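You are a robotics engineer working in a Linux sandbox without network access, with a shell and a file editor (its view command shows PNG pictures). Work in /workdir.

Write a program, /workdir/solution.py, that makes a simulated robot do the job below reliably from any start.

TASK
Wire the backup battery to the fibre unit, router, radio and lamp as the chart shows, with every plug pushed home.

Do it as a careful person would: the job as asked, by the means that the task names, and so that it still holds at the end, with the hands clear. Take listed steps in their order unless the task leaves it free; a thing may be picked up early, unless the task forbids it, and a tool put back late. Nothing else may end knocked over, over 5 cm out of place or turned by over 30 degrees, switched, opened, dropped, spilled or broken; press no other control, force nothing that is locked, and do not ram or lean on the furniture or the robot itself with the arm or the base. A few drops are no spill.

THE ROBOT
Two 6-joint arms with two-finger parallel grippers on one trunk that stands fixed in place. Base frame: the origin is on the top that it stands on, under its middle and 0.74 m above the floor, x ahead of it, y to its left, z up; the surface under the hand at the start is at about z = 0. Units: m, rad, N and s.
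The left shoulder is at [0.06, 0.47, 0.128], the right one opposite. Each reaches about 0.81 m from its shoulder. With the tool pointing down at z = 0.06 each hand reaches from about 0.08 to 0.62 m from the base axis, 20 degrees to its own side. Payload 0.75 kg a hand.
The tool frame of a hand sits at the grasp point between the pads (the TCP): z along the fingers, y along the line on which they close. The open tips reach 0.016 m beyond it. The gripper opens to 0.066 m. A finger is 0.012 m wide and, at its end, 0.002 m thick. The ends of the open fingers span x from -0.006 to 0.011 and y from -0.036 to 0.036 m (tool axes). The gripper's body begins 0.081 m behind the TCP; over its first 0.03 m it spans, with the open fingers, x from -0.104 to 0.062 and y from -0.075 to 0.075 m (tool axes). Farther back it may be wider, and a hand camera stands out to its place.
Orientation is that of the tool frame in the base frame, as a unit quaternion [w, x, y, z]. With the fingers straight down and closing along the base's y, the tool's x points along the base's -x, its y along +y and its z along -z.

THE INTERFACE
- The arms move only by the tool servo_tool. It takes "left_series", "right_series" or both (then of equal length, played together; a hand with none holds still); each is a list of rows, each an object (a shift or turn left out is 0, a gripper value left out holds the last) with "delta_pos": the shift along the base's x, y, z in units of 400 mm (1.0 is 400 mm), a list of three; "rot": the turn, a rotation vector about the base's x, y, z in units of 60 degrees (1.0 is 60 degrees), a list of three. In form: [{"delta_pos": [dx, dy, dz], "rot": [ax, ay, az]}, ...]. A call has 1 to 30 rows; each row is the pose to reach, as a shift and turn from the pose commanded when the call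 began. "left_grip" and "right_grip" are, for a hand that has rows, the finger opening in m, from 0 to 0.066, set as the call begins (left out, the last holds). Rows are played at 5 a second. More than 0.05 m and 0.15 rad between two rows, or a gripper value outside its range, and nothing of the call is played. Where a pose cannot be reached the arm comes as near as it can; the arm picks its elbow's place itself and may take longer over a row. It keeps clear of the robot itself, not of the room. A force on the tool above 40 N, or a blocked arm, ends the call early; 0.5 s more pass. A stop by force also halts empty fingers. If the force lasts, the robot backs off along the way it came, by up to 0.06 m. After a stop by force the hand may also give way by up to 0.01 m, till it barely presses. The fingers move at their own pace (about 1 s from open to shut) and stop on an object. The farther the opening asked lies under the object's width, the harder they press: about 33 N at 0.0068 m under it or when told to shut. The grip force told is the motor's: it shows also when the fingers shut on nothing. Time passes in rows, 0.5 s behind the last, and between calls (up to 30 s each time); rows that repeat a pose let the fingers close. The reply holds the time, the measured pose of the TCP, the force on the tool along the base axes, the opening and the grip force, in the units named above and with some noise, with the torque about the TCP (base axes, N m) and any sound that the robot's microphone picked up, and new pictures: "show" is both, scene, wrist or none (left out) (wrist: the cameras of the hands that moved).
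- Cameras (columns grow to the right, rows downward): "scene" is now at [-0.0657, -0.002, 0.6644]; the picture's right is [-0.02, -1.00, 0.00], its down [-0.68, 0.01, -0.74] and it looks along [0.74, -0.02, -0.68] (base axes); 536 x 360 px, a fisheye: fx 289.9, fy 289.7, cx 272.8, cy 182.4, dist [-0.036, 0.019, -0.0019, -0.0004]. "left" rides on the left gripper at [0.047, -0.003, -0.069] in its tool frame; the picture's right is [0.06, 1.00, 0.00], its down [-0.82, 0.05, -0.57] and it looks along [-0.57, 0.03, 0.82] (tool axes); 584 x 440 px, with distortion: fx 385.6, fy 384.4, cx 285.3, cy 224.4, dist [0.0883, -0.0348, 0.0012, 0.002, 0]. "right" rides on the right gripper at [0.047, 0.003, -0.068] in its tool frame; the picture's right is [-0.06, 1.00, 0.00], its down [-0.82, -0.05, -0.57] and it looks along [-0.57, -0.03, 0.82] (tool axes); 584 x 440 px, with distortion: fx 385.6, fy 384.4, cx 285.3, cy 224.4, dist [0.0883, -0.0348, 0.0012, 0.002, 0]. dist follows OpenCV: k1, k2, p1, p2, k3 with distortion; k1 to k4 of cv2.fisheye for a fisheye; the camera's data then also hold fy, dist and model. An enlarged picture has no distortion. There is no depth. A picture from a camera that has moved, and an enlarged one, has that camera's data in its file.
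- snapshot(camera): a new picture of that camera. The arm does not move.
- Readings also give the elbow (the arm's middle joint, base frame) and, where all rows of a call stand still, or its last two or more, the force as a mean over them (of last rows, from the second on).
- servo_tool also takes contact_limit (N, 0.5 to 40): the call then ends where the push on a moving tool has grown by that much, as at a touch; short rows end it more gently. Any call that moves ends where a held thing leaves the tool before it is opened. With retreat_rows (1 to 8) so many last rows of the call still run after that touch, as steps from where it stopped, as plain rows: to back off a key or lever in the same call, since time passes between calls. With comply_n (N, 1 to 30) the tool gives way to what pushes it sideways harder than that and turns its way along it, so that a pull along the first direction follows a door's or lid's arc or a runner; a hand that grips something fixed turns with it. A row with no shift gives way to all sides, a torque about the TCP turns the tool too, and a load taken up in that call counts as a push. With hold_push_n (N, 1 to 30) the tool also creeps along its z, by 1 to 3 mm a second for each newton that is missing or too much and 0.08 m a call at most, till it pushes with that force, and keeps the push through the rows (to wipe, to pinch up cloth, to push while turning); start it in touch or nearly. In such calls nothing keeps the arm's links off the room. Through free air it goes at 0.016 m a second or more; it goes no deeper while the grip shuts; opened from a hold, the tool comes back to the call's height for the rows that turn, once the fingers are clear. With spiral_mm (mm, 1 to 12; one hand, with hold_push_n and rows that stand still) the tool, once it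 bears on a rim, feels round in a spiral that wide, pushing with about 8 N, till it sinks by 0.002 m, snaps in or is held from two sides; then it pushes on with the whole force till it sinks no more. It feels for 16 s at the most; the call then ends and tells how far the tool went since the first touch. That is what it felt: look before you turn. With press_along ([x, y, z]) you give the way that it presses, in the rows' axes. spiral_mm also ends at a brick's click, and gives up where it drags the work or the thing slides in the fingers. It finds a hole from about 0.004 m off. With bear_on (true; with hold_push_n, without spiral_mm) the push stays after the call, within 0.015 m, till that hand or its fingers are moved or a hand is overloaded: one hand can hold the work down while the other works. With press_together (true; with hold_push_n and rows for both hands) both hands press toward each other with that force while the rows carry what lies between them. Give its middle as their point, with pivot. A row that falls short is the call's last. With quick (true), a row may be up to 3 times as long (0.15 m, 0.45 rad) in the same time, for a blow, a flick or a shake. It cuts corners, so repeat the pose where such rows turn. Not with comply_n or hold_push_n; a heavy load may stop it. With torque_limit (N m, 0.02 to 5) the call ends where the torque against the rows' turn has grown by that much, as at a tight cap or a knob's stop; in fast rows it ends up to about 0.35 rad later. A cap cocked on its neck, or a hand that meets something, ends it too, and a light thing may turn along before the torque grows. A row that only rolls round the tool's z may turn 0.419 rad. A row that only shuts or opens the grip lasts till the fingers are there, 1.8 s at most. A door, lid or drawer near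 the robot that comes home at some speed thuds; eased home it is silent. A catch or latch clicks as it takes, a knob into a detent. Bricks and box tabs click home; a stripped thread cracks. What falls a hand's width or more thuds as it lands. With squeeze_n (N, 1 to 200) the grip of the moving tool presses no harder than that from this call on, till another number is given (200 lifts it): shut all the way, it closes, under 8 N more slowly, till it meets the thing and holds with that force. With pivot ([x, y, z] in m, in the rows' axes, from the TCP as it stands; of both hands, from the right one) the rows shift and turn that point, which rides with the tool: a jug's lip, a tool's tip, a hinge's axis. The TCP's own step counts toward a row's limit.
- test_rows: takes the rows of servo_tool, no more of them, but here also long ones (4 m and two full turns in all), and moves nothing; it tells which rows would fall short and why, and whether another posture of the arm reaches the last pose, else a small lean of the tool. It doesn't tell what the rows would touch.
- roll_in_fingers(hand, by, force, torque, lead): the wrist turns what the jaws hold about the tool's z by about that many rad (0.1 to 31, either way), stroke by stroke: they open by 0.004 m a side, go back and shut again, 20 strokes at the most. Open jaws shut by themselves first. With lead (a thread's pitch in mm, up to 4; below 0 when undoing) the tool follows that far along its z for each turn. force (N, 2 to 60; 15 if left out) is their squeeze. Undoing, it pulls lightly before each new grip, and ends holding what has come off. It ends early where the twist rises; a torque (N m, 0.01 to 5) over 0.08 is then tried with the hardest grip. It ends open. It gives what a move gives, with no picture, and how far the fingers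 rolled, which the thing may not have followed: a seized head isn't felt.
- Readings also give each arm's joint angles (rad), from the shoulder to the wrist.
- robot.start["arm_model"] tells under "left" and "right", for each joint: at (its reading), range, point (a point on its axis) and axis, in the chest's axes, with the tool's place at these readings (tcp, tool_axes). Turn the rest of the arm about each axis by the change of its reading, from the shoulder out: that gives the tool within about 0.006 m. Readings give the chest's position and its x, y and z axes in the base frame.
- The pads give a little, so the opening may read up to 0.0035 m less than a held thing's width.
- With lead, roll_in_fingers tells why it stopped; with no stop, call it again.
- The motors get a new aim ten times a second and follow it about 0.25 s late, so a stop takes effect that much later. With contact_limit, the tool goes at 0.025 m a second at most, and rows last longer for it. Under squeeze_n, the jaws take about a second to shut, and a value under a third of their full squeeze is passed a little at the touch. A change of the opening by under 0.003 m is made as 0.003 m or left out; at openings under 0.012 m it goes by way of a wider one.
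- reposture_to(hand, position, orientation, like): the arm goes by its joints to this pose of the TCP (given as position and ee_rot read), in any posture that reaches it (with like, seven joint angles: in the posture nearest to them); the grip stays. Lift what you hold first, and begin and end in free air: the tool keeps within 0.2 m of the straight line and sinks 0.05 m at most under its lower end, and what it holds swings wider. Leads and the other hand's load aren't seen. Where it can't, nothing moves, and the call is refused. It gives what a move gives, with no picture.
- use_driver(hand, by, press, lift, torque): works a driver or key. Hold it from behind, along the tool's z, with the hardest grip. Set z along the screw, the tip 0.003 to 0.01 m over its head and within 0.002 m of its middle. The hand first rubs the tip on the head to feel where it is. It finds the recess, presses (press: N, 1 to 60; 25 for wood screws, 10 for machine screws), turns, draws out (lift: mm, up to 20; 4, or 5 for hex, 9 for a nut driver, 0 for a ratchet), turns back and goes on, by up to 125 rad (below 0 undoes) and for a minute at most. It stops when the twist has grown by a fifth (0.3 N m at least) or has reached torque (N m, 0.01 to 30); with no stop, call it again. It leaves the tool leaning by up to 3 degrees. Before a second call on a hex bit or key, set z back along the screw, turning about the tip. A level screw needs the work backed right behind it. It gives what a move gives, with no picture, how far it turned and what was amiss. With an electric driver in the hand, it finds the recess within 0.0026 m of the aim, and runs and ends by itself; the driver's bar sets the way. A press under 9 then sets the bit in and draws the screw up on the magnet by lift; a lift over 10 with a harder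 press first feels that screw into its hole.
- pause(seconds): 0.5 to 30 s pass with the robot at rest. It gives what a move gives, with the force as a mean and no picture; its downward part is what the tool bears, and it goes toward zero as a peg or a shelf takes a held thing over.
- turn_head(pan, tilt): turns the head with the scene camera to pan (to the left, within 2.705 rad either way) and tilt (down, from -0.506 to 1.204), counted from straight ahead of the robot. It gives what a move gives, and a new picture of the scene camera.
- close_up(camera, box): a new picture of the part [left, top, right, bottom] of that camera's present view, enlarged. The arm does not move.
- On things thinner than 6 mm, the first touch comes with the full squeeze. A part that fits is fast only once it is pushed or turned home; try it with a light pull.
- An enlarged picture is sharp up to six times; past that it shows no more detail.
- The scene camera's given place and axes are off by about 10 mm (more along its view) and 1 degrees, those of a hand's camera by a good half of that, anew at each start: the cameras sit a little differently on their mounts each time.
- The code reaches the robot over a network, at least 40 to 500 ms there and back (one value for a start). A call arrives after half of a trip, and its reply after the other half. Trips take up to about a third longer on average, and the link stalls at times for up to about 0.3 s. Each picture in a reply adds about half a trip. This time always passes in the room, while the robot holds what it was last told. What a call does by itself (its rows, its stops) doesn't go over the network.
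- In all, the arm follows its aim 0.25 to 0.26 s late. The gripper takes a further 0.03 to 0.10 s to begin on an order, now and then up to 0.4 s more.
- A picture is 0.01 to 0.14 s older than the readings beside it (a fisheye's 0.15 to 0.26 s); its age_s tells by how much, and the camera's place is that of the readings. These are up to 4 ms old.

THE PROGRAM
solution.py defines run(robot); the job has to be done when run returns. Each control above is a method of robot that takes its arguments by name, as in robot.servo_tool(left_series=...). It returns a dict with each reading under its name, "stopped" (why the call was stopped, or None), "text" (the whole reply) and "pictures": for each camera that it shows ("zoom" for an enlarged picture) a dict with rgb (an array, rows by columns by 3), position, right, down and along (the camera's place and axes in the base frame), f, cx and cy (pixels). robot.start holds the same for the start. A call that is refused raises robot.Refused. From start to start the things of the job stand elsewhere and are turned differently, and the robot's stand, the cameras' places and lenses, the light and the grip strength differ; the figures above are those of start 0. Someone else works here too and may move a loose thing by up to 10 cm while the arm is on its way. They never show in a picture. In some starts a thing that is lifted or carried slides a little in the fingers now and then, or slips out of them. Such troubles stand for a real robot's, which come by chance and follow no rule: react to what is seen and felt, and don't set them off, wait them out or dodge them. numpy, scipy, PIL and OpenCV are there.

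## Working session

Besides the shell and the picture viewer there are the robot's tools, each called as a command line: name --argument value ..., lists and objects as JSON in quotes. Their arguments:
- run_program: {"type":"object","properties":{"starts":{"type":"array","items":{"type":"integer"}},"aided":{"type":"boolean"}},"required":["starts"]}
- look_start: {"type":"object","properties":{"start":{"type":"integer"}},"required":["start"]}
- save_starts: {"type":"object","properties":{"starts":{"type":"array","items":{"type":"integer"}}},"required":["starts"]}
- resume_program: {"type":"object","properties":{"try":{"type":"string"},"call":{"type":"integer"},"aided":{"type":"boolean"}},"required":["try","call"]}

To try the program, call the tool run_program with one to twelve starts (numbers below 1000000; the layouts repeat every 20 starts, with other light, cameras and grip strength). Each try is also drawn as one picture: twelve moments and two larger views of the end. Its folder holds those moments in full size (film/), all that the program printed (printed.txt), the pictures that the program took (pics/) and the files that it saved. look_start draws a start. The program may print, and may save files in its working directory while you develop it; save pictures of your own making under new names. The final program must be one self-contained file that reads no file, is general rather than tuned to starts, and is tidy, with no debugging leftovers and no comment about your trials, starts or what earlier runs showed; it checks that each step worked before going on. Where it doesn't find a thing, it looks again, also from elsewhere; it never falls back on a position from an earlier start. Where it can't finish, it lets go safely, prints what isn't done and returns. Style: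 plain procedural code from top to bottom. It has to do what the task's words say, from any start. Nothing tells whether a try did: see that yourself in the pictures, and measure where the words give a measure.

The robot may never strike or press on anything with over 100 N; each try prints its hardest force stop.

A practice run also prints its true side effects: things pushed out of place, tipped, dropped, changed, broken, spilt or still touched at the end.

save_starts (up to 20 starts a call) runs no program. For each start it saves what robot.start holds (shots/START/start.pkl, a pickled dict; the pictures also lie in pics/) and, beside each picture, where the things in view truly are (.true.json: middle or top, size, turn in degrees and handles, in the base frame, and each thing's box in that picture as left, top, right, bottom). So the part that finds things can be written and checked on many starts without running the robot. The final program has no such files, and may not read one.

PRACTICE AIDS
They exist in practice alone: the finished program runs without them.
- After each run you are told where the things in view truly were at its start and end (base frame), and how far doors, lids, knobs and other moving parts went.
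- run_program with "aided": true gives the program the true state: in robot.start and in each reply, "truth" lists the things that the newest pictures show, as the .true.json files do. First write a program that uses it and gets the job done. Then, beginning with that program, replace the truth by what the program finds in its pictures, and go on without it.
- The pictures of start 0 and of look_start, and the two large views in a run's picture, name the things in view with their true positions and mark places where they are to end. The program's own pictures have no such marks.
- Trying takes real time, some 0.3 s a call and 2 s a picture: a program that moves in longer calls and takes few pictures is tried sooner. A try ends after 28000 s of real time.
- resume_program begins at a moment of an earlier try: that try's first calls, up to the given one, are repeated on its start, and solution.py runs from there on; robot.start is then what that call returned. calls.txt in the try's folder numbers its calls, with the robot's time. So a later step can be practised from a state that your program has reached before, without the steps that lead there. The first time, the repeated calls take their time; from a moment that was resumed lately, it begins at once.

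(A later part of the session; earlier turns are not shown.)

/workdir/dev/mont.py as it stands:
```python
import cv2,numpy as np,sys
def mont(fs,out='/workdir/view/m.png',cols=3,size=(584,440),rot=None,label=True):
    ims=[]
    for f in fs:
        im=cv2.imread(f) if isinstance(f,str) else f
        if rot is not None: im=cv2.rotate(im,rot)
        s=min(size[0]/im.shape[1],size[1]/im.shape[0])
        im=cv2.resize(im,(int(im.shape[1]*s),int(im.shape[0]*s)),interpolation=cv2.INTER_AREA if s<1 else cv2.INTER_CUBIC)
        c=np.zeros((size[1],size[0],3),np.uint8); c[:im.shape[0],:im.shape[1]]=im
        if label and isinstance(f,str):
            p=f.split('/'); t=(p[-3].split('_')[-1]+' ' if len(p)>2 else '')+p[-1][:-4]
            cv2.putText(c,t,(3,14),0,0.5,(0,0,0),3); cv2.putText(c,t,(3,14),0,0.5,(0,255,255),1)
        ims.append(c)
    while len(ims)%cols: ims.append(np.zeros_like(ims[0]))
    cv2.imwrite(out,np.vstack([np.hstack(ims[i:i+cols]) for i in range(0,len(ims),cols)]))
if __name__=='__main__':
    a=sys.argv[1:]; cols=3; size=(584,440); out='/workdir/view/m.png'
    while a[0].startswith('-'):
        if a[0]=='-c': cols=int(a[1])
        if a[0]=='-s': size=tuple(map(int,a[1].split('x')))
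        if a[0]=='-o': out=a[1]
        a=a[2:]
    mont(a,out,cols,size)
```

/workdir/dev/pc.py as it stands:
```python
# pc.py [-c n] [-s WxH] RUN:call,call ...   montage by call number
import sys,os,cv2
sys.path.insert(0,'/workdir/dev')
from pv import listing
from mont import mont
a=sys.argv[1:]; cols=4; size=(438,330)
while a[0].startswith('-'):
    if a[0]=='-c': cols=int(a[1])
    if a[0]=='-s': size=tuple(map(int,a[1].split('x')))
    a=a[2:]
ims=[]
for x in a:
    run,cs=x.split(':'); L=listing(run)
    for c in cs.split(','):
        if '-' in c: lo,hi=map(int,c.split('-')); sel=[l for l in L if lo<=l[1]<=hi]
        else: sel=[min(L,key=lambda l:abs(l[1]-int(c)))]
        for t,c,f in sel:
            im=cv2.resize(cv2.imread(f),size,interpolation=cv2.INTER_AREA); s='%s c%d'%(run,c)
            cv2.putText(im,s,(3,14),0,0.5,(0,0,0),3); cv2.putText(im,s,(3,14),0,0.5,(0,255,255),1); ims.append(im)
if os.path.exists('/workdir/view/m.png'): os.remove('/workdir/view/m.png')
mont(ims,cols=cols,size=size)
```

```bash
cd /workdir && python3 dev/pc.py 092_start269:315-376; grep -nE "^(33[0-9]|34[0-9]|35[0-9]|36[0-9]) " runs/092_start269/calls.txt | cut -d: -f2- | cut -c1-200; sed -n 1161,1313p solution.py
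```

```text
330 621.2 s close_up
331 623.5 s servo_tool
332 625.0 s servo_tool
333 626.9 s servo_tool
334 628.8 s servo_tool
335 631.1 s servo_tool
336 633.9 s servo_tool
337 636.0 s servo_tool
338 642.5 s servo_tool
339 644.4 s servo_tool
340 645.4 s reposture_to
341 650.5 s servo_tool
342 651.8 s servo_tool
343 653.5 s servo_tool
344 655.4 s servo_tool
345 656.3 s reposture_to
346 658.4 s servo_tool
347 660.1 s servo_tool
348 662.0 s servo_tool
349 662.9 s reposture_to
350 665.1 s servo_tool
351 666.8 s servo_tool
352 668.7 s servo_tool
353 669.6 s reposture_to
354 671.6 s servo_tool
355 673.3 s servo_tool
356 675.2 s servo_tool
357 676.1 s reposture_to
358 678.1 s servo_tool
359 679.8 s servo_tool
360 681.6 s servo_tool
361 682.6 s reposture_to
362 684.7 s servo_tool
363 684.8 s snapshot
364 688.8 s servo_tool
365 689.0 s snapshot
366 694.4 s servo_tool
367 695.3 s reposture_to
368 700.5 s servo_tool
369 702.0 s servo_tool
def hover(job, plug, grip):
    """Hold the hand over a plug; gives the map round it."""
    hand, (place, axes) = grip.hand, grip_pose(plug, grip)
    travel(job, hand, place + axes @ [0.0 if grip.facing else 0.012, 0, -LOOK_HEIGHTS[0]], axes, grip=0.05)
    return table_map(job, hand, snapshot(job, hand), plug.place, (0.06, 0.06), job.level[hand] if grip.facing else 0.0)


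def look_closely(job, plug, grip):
    """Gives the map round a plug, and the plug as seen from just above."""
    table = hover(job, plug, grip)
    guesses = [altered(guess, axes=plug.axes) for guess in plug_guesses(table, plug.colour)
               if abs(guess.axes[:, 0] @ plug.axes[:, 0]) > 0.8]
    for guess in guesses[:1] + [plug]:
        seen = recognise_plug(job, grip.hand, guess, plug.colour, [plug.kind])
        if seen:
            return table, seen
    raise Setback('the %s plug is no longer where it was' % plug.colour)


def pick_up(job, plug, grip, shifts, firmly=False):
    """Take a plug off the table, where its sides are free; gives the pose it should have in the tool's frame."""
    hand, width = grip.hand, KINDS[plug.kind].body[0]
    table, seen = look_closely(job, plug, grip)
    # A lead that lies on top may be wound round the plug's own, so it is tried to either side.
    for rather in (X, -X):
        if not move_lead_off(job, grip, table, seen, unit(rather + 0.7 * plug.axes[:, 0])):
            break
        for _ in range(2):
            plug.place = seen.place
            table, seen = look_closely(job, plug, grip)
            if np.linalg.norm(seen.place - plug.place) < 0.02:
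                break
    if firmly:
        grip = rolled_to_meet(job, seen, grip)
    shifts = [shift for shift in np.roll(shifts, job.setbacks) if feasible(job, hand, *grip_pose(seen, grip, shift), -0.004)]
    shift = min(shifts, default=0.0, key=lambda shift: (meets_plugs(job, *grip_pose(seen, grip, shift)),
                                                        cluttered(table, seen, shift, 0.009).sum() // 6))
    landing = clear_landing(job, table, seen, grip, shift)
    crowded = cluttered(table, seen, landing, 0.003).sum() >= 6
    if not shifts or seen.axes[:, 0] @ plug.axes[:, 0] < 0.5 or (firmly and (crowded or on_edge(seen))):
        job.glimpsed = seen
        raise Setback('the %s plug cannot be taken this way' % plug.colour)
    # Where another lead is near, the finger comes down close to the plug and wedges the two apart.
    left, right = np.where(cluttered(table, seen, landing, 0.009) < 8, 0.0055, 0.0012)
    aside = heading(bearing_of(seen.axes) + 90) * (left - right) / 2
    place, axes = grip_pose(seen, grip, landing)
    nudge(job, hand, place + aside - axes[:, 2] * LOOK_HEIGHTS[1], axes)
    nearer = recognise_plug(job, hand, seen, plug.colour, [plug.kind])
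    if nearer and nearer.axes[:, 0] @ seen.axes[:, 0] > 0.5:
        seen = nearer
    place, axes = grip_pose(seen, grip, shift)
    ahead = heading(bearing_of(seen.axes))
    set_grip(job, hand, width + left + right)
    nudge(job, hand, place + aside + ahead * (landing - shift) - axes[:, 2] * 0.014, axes)
    if landing > shift:
        # The open fingers sweep a lead that crosses the plug back off its body.
        move(job, hand, *((place + ahead * way + Z * 0.001, axes) for way in (landing - shift, -0.005)), pace=0.003)
    move(job, hand, (place + aside + Z * (0.002 if crowded else -0.001 if firmly else 0.0), axes), pace=0.004)
    if firmly and (place - tool_pose(job, hand)[0]) @ axes[:, 2] > 0.005:
        raise Setback('the fingers do not get down beside the %s plug' % plug.colour)
    job.holding = 'loose'
    set_grip(job, hand, 0.0)
    least = KINDS[plug.kind].body[0 if firmly else 1] - 0.004
    if least < opening(job, hand) < width + (0.0025 if firmly else 0.004):
        lifted = place + Z * 0.035 + X * max(0.0, job.board.place[0] + 0.065 - place[0])
        move(job, hand, (place + Z * 0.015, axes), (lifted, axes), pace=0.008)
        if opening(job, hand) > least:
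            seen.place, seen.axes = (seen.place - place) @ axes * [1, 0, 1], hand_axes(grip.facing, grip.pitch).T
            return seen
    raise Setback('the fingers missed the %s plug' % plug.colour)


def let_go(job, hand, width=0.032):
    """Open the fingers and draw them straight back."""
    set_grip(job, hand, width)
    job.holding = None
    place, axes = tool_pose(job, hand)
    move(job, hand, (place - axes[:, 2] * 0.03, axes), pace=0.008)
    renew_command(job, hand)


def plan_tip_over(job, plug, grips, spots, slant):
    """A grip, and the poses that lay down a flat plug that stands on its edge, rolled this way; or None."""
    bearing = bearing_of(plug.axes)
    bearings = sorted(bearing + np.arange(-90, 91, 30), key=lambda turned: abs(wrap(turned - 180)))
    for farthest, turned, cell, grip in product((120, 90, 60), bearings, spots[::4], grips):
        # It is rolled past level in the air for its lead to follow, and then let go at a slant.
        steps = [(0, 0.12), (farthest / 2, 0.13), (farthest, 0.14), (70, 0.08), (50, 0.03), (50, 0.009)]
        laid, side, poses = lying(plug.kind, cell, turned), -slant if grip.facing else slant, []
        for roll, height in steps[::-1]:
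            place, axes = grip_pose(laid, altered(grip, pitch=0, roll=roll * side), 0.0)
            if not feasible(job, grip.hand, place + Z * height, axes):
                break
            poses.insert(0, (place + Z * height, axes))
        if len(poses) == len(steps) and turns_short_way(grip.hand, grip_pose(plug, grip), poses[0]):
            return grip, poses
    return None


def tip_over(job, plug, socket, grip, spots):
    """Lay down flat a plug that is held by its broad sides; gives whether there was room for it."""
    for slant in socket.slants:
        plan = plan_tip_over(job, plug, [grip], spots, slant)
        if plan:
            # The twist in the lead may let it fall to one side only, so next time the other side comes first.
            hand, poses, socket.slants = grip.hand, plan[1], [-slant]
            travel(job, hand, *poses[0], heights=CARRY_HEIGHTS, pace=0.02)
            move(job, hand, *poses[1:-1], pace=0.015)
            move(job, hand, poses[-1], pace=0.006)
            let_go(job, hand, opening(job, hand) + 0.016)
            socket.lies = poses[-1][0][1]
            return True
    socket.slants = [socket.slants[0], -socket.slants[0]]
    return False


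def shift_plug(job, plug, socket, spots, turn_by, by_way_of=None):
    """Lay a socket's plug down at one of the spots, turned; gives it as laid, or None if it had to be tipped over instead."""
    holds, socket.laid = list(product(HANDS, (0, 180))), None
    tipping = on_edge(plug) and plan_tip_over(job, plug, loose_grips(job, plug, holds, 0.0, LEANS), spots, socket.slants[0])
    grip, laid, put = plan_shift(job, plug, [(tipping[0].hand, tipping[0].facing)] if tipping else holds, spots, turn_by)
    pick_up(job, plug, grip, LOOSE_SHIFTS)
    hand, (place, axes) = grip.hand, grip_pose(laid, put, 0.0)
    if plug.kind != 'round' and opening(job, hand) < 0.013 and tip_over(job, plug, socket, grip, spots):
        return None
    if by_way_of is not None:
        # A plug that is turned high over the table twists its lead, so it comes down first.
        travel(job, hand, by_way_of, tool_pose(job, hand)[1], heights=CARRY_HEIGHTS, pace=0.02)
        move(job, hand, (np.r_[by_way_of[:2], 0.07], tool_pose(job, hand)[1]), pace=0.02)
    # The plug comes in tip first, so that its lead trails straight behind it and does not swing it round.
    behind = [place - laid.axes[:, 0] * way + Z * (0.02 + 0.2 * way) for way in (0.15, 0.12, 0.09, 0.06, 0.03, 0.0)]
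    behind = next((point for point in behind if feasible(job, hand, point, lean_to_reach(job, hand, point, axes), -0.001)
                   and np.linalg.norm(wrist_offset(hand, point, axes)) < REACH + 0.06), behind[-1])
    if by_way_of is None:
        travel(job, hand, behind, axes, heights=CARRY_HEIGHTS, pace=0.02)
    move(job, hand, (behind, axes), (place + Z * 0.015, axes), pace=0.015)
    move(job, hand, (place + Z * 0.002, axes), pace=0.006)
    let_go(job, hand, opening(job, hand) + 0.016)
    socket.lies = laid.place[1]
    return laid


# ---------------------------------------------------------------- pushing a plug into its socket

# How far a socket may be from where it is thought to be: seen whole, and seen half hidden by the plug.
CLEAR_SPREAD = [0.003] * 3 + [0.03] * 3
HIDDEN_SPREAD = [0.00001, 0.002, 0.002] + [0.0002] * 3
# A plug looks home within the gap for its kind. Within the doubtful gap it may be, if it snaps in or goes no farther.
HOME_GAPS, DOUBTFUL_GAP = {'round': 0.00075, 'flat': 0.0005, 'small': 0.0004}, 0.0014
# What a gap that cannot be seen is taken for.
UNSEEN_GAP = 0.9 * DOUBTFUL_GAP
# The sideways force (N) that each push adds for every metre that the fingers are off the socket's axis, and its limit.
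STEERING, MOST_ASIDE = 1200.0, 5.0
```

View /workdir/view/m.png

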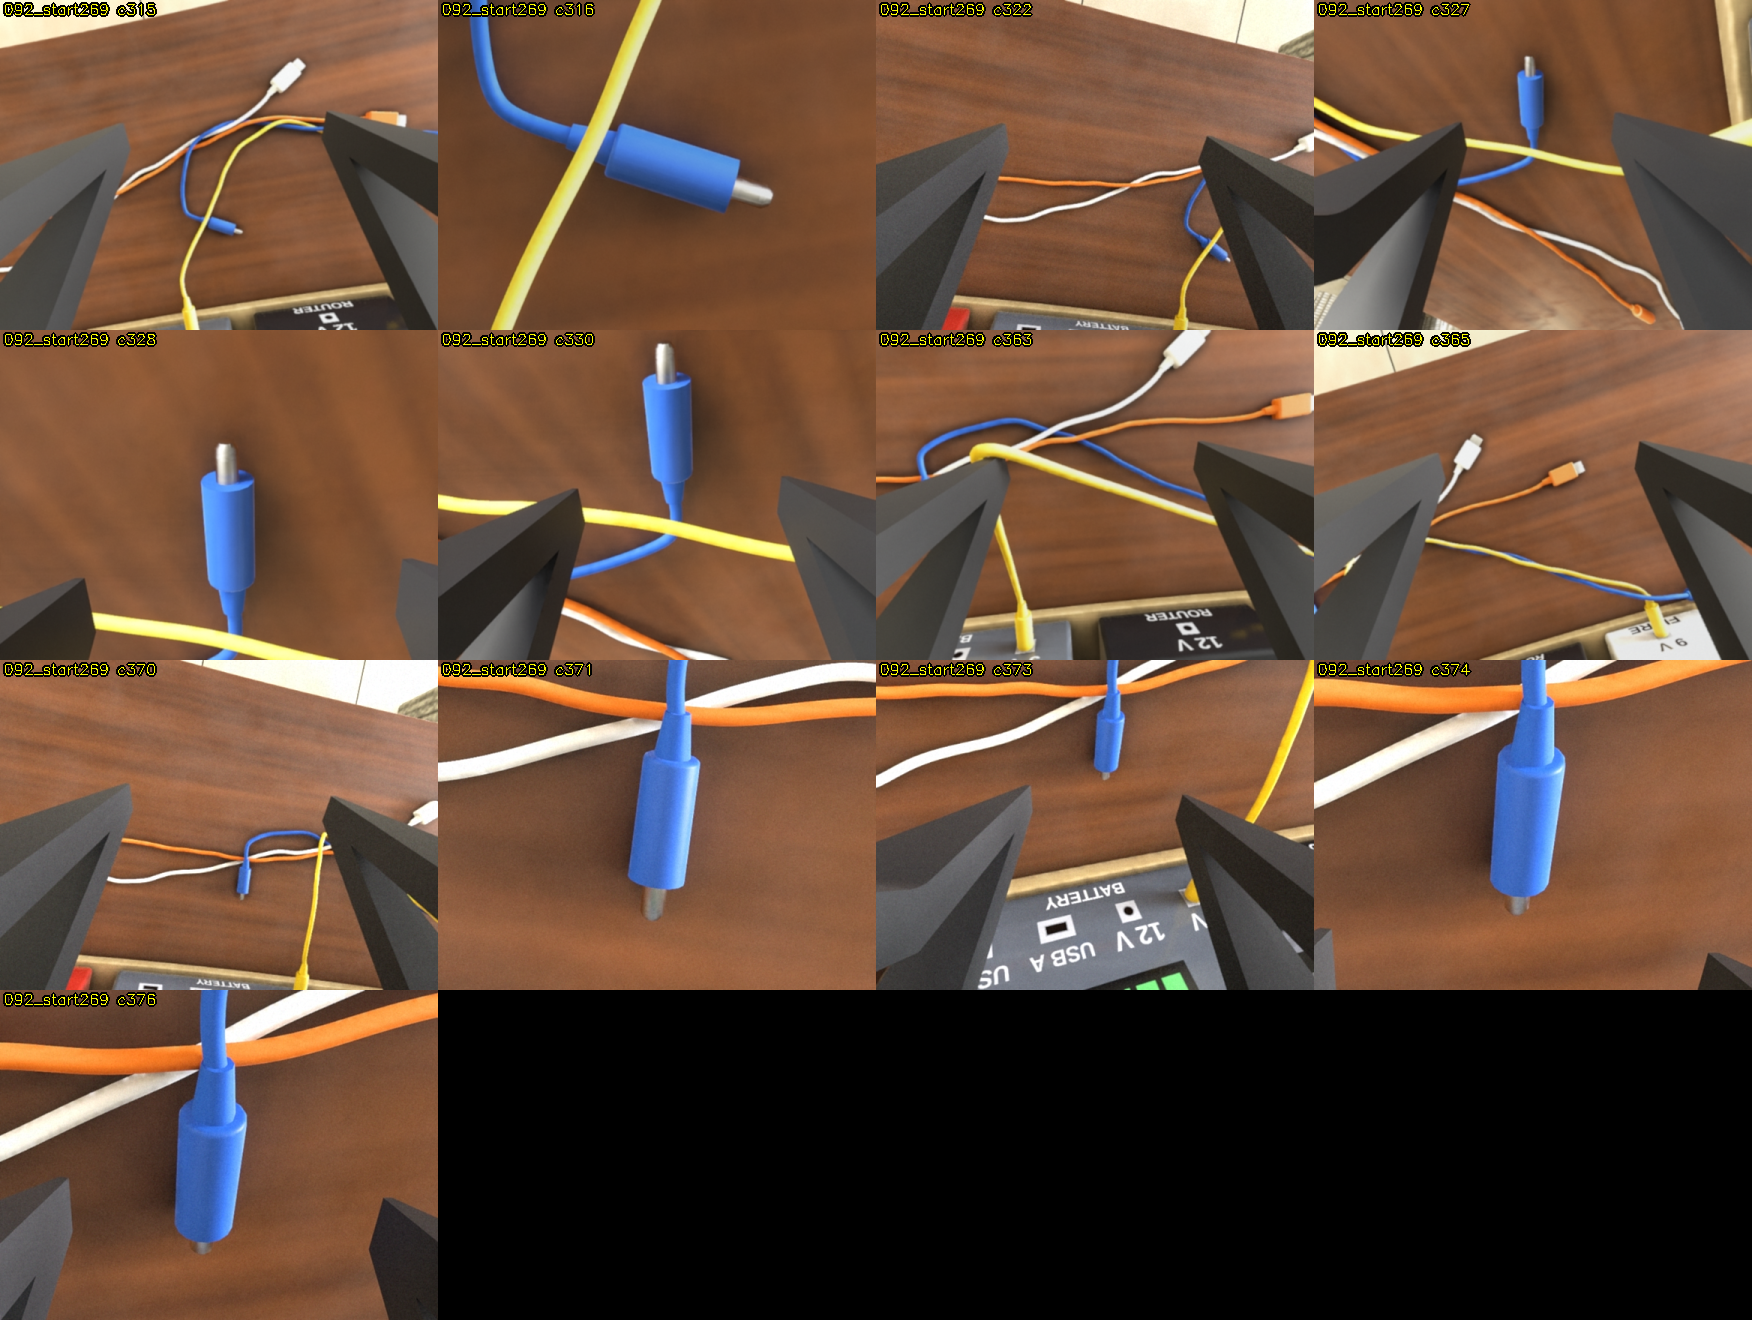

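```bash
cd /workdir && python3 dev/pc.py -c 5 -s 350x264 092_start269:454-528; sed -n 700,752p solution.py
```

```text
    lowest = 0.003 if np.linalg.norm(ray) > 0.2 else job.level[hand]
    plug.place = plug.place + ray * max(0.0, lowest - plug.place[2]) / ray[2]
    return plug


def look_down(job, across, farther=0.0):
    """Look at the table from above, at this distance to the left; gives the hand that looks and the table's map."""
    hand = 'left' if across > (-0.03 if job.busy == 'left' else 0.03) else 'right'
    ahead, stand = job.board.place[0] + 0.16, SIDE[hand] * max(0.11, abs(across))
    for height in (0.32, 0.30, 0.28):
        pose = aim_camera(job, hand, np.array([ahead, stand, height]), (ahead + farther - 0.005, across, 0), 50 * stand)
        if reachable(hand, *pose):
            break
    travel(job, hand, *pose, grip=WIDE_OPEN)
    return hand, table_map(job, hand, snapshot(job, hand), (ahead + farther + 0.01, across), (0.165, 0.18))


def find_plug(job, socket):
    """Look over the table for a socket's loose plug, from where it is thought to lie outwards."""
    glimpsed, job.glimpsed = job.glimpsed, None
    if glimpsed:
        return glimpsed
    mate = job.sockets[socket.mate]
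    looks = [(socket.lies + step, farther) for step, farther in SEARCH_STEPS
             if abs(socket.lies + step - job.board.place[1]) < TABLE_SIDE]
    for count, (across, farther) in enumerate(looks):
        hand, table = look_down(job, across, farther)
        guesses = plug_guesses(table, socket.colour)
        for guess in sorted(guesses, key=lambda guess: (guess.score < 1.4, abs(guess.place[1] - socket.lies)))[:3]:
            plug = recognise_plug(job, hand, guess, socket.colour, sorted({socket.kind, mate.kind}))
            if plug and plug.lead > 0.15:
                if plug.kind == socket.kind:
                    return plug
            elif guess.score > 1.3 and np.abs(guess.place[1] - np.array(looks)[:count + 1, 0]).min() > 0.05:
                looks.insert(count + 1, (guess.place[1], farther))
            elif plug and (mate.filled or abs(plug.place[1] - socket.lies) < abs(plug.place[1] - mate.lies)):
                # Its tip does not tell which end this is, but the other end is elsewhere.
                plug.kind = socket.kind
                return plug
    raise Lost('no loose %s plug is in sight' % socket.colour)


# ---------------------------------------------------------------- the board and its sockets

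# Each socket's kind, its distance to the left of the battery's middle, and how much nearer its plate's glare makes it look.
SOCKETS = {'9 V': ('round', -0.075, 0.0011), '12 V': ('round', -0.025, 0.0011),
           'USB A': ('flat', 0.025, 0.0), 'USB B': ('flat', 0.075, 0.0),
           'router': ('round', -0.202, 0.0009), 'fibre unit': ('round', -0.346, 0.0),
           'radio': ('small', 0.198, 0.0002), 'lamp': ('round', 0.346, 0.0008)}
PORTS = tuple(SOCKETS)[:4]
SOCKET_HEIGHT = 0.042
INWARDS = np.diag([-1.0, -1.0, 1.0])
```

View /workdir/view/m.png

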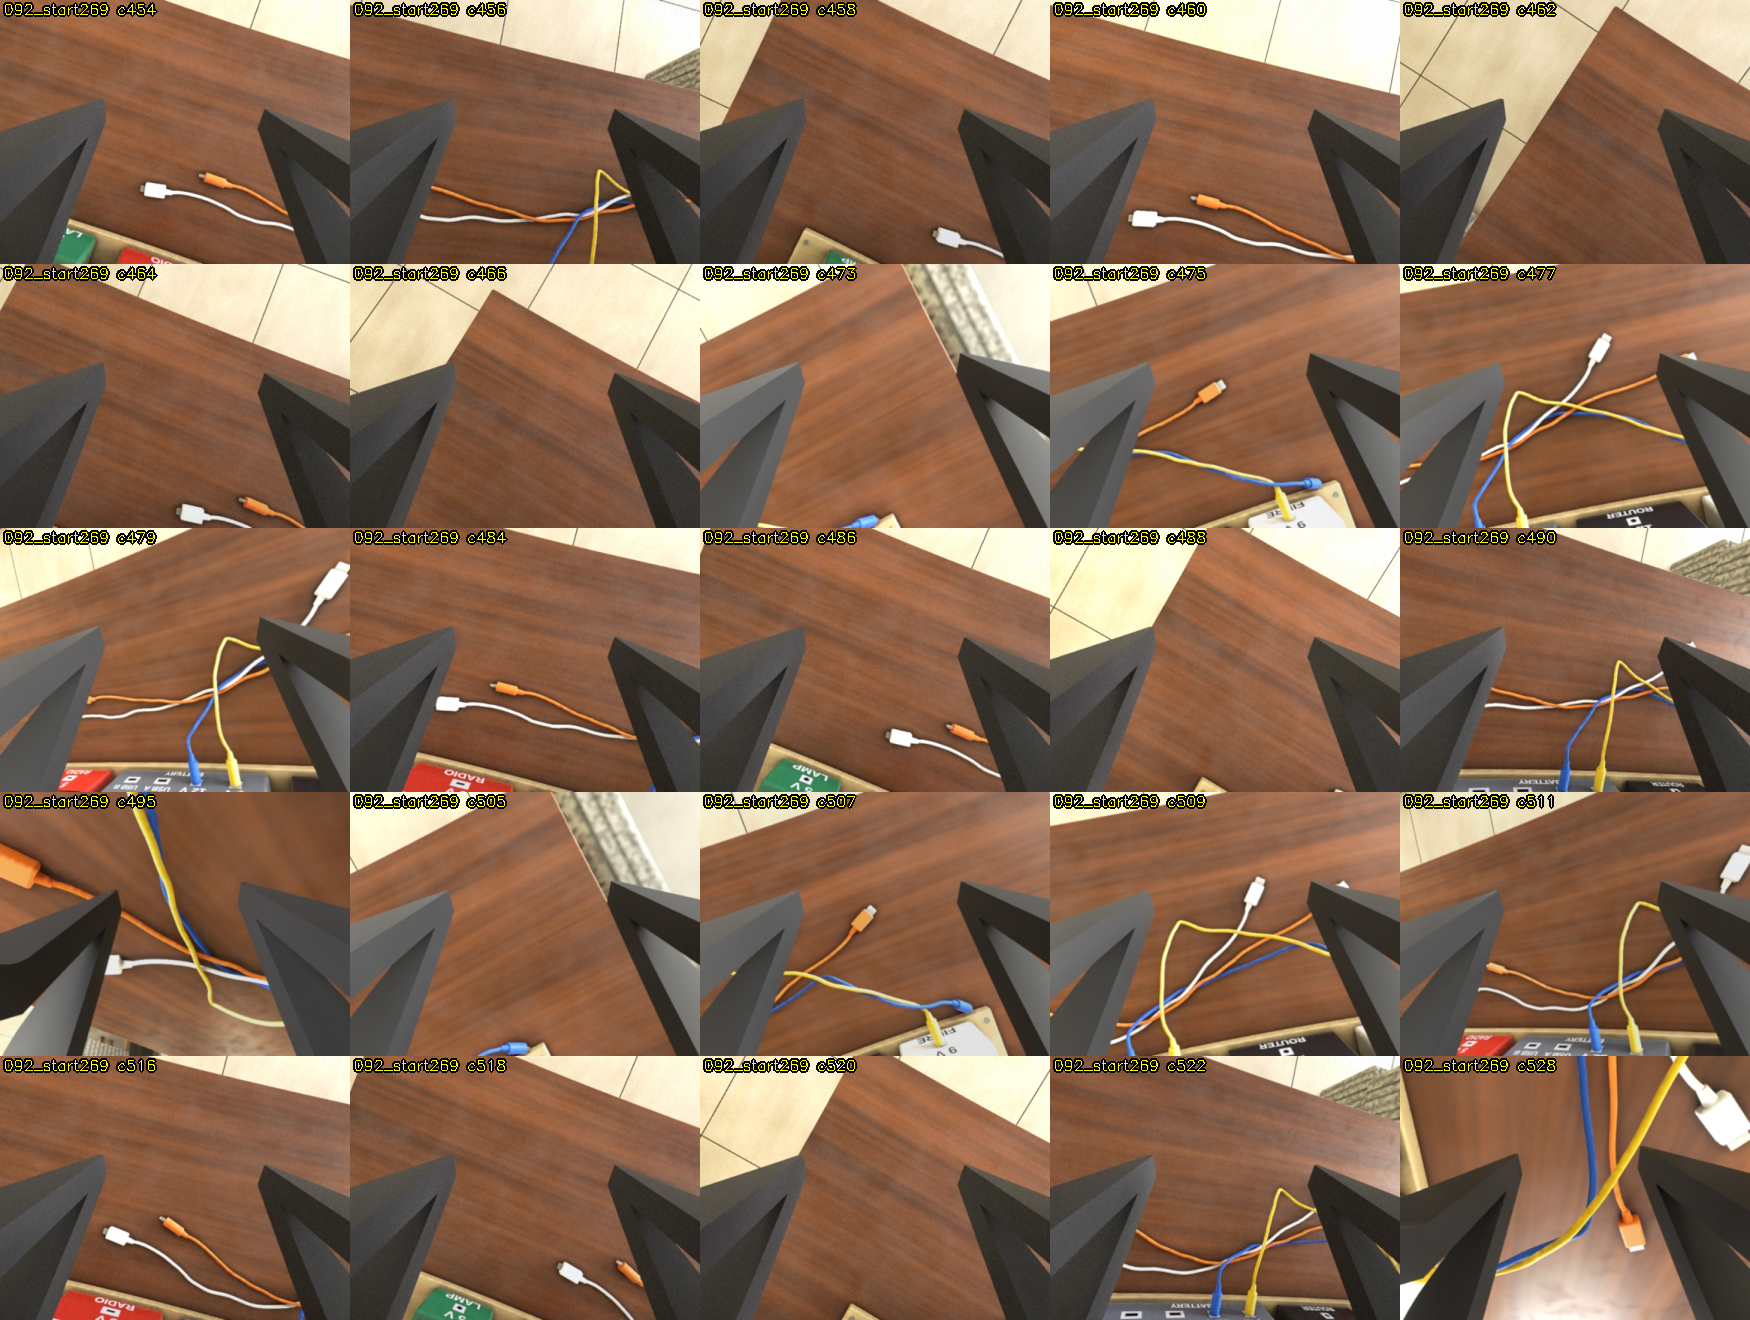

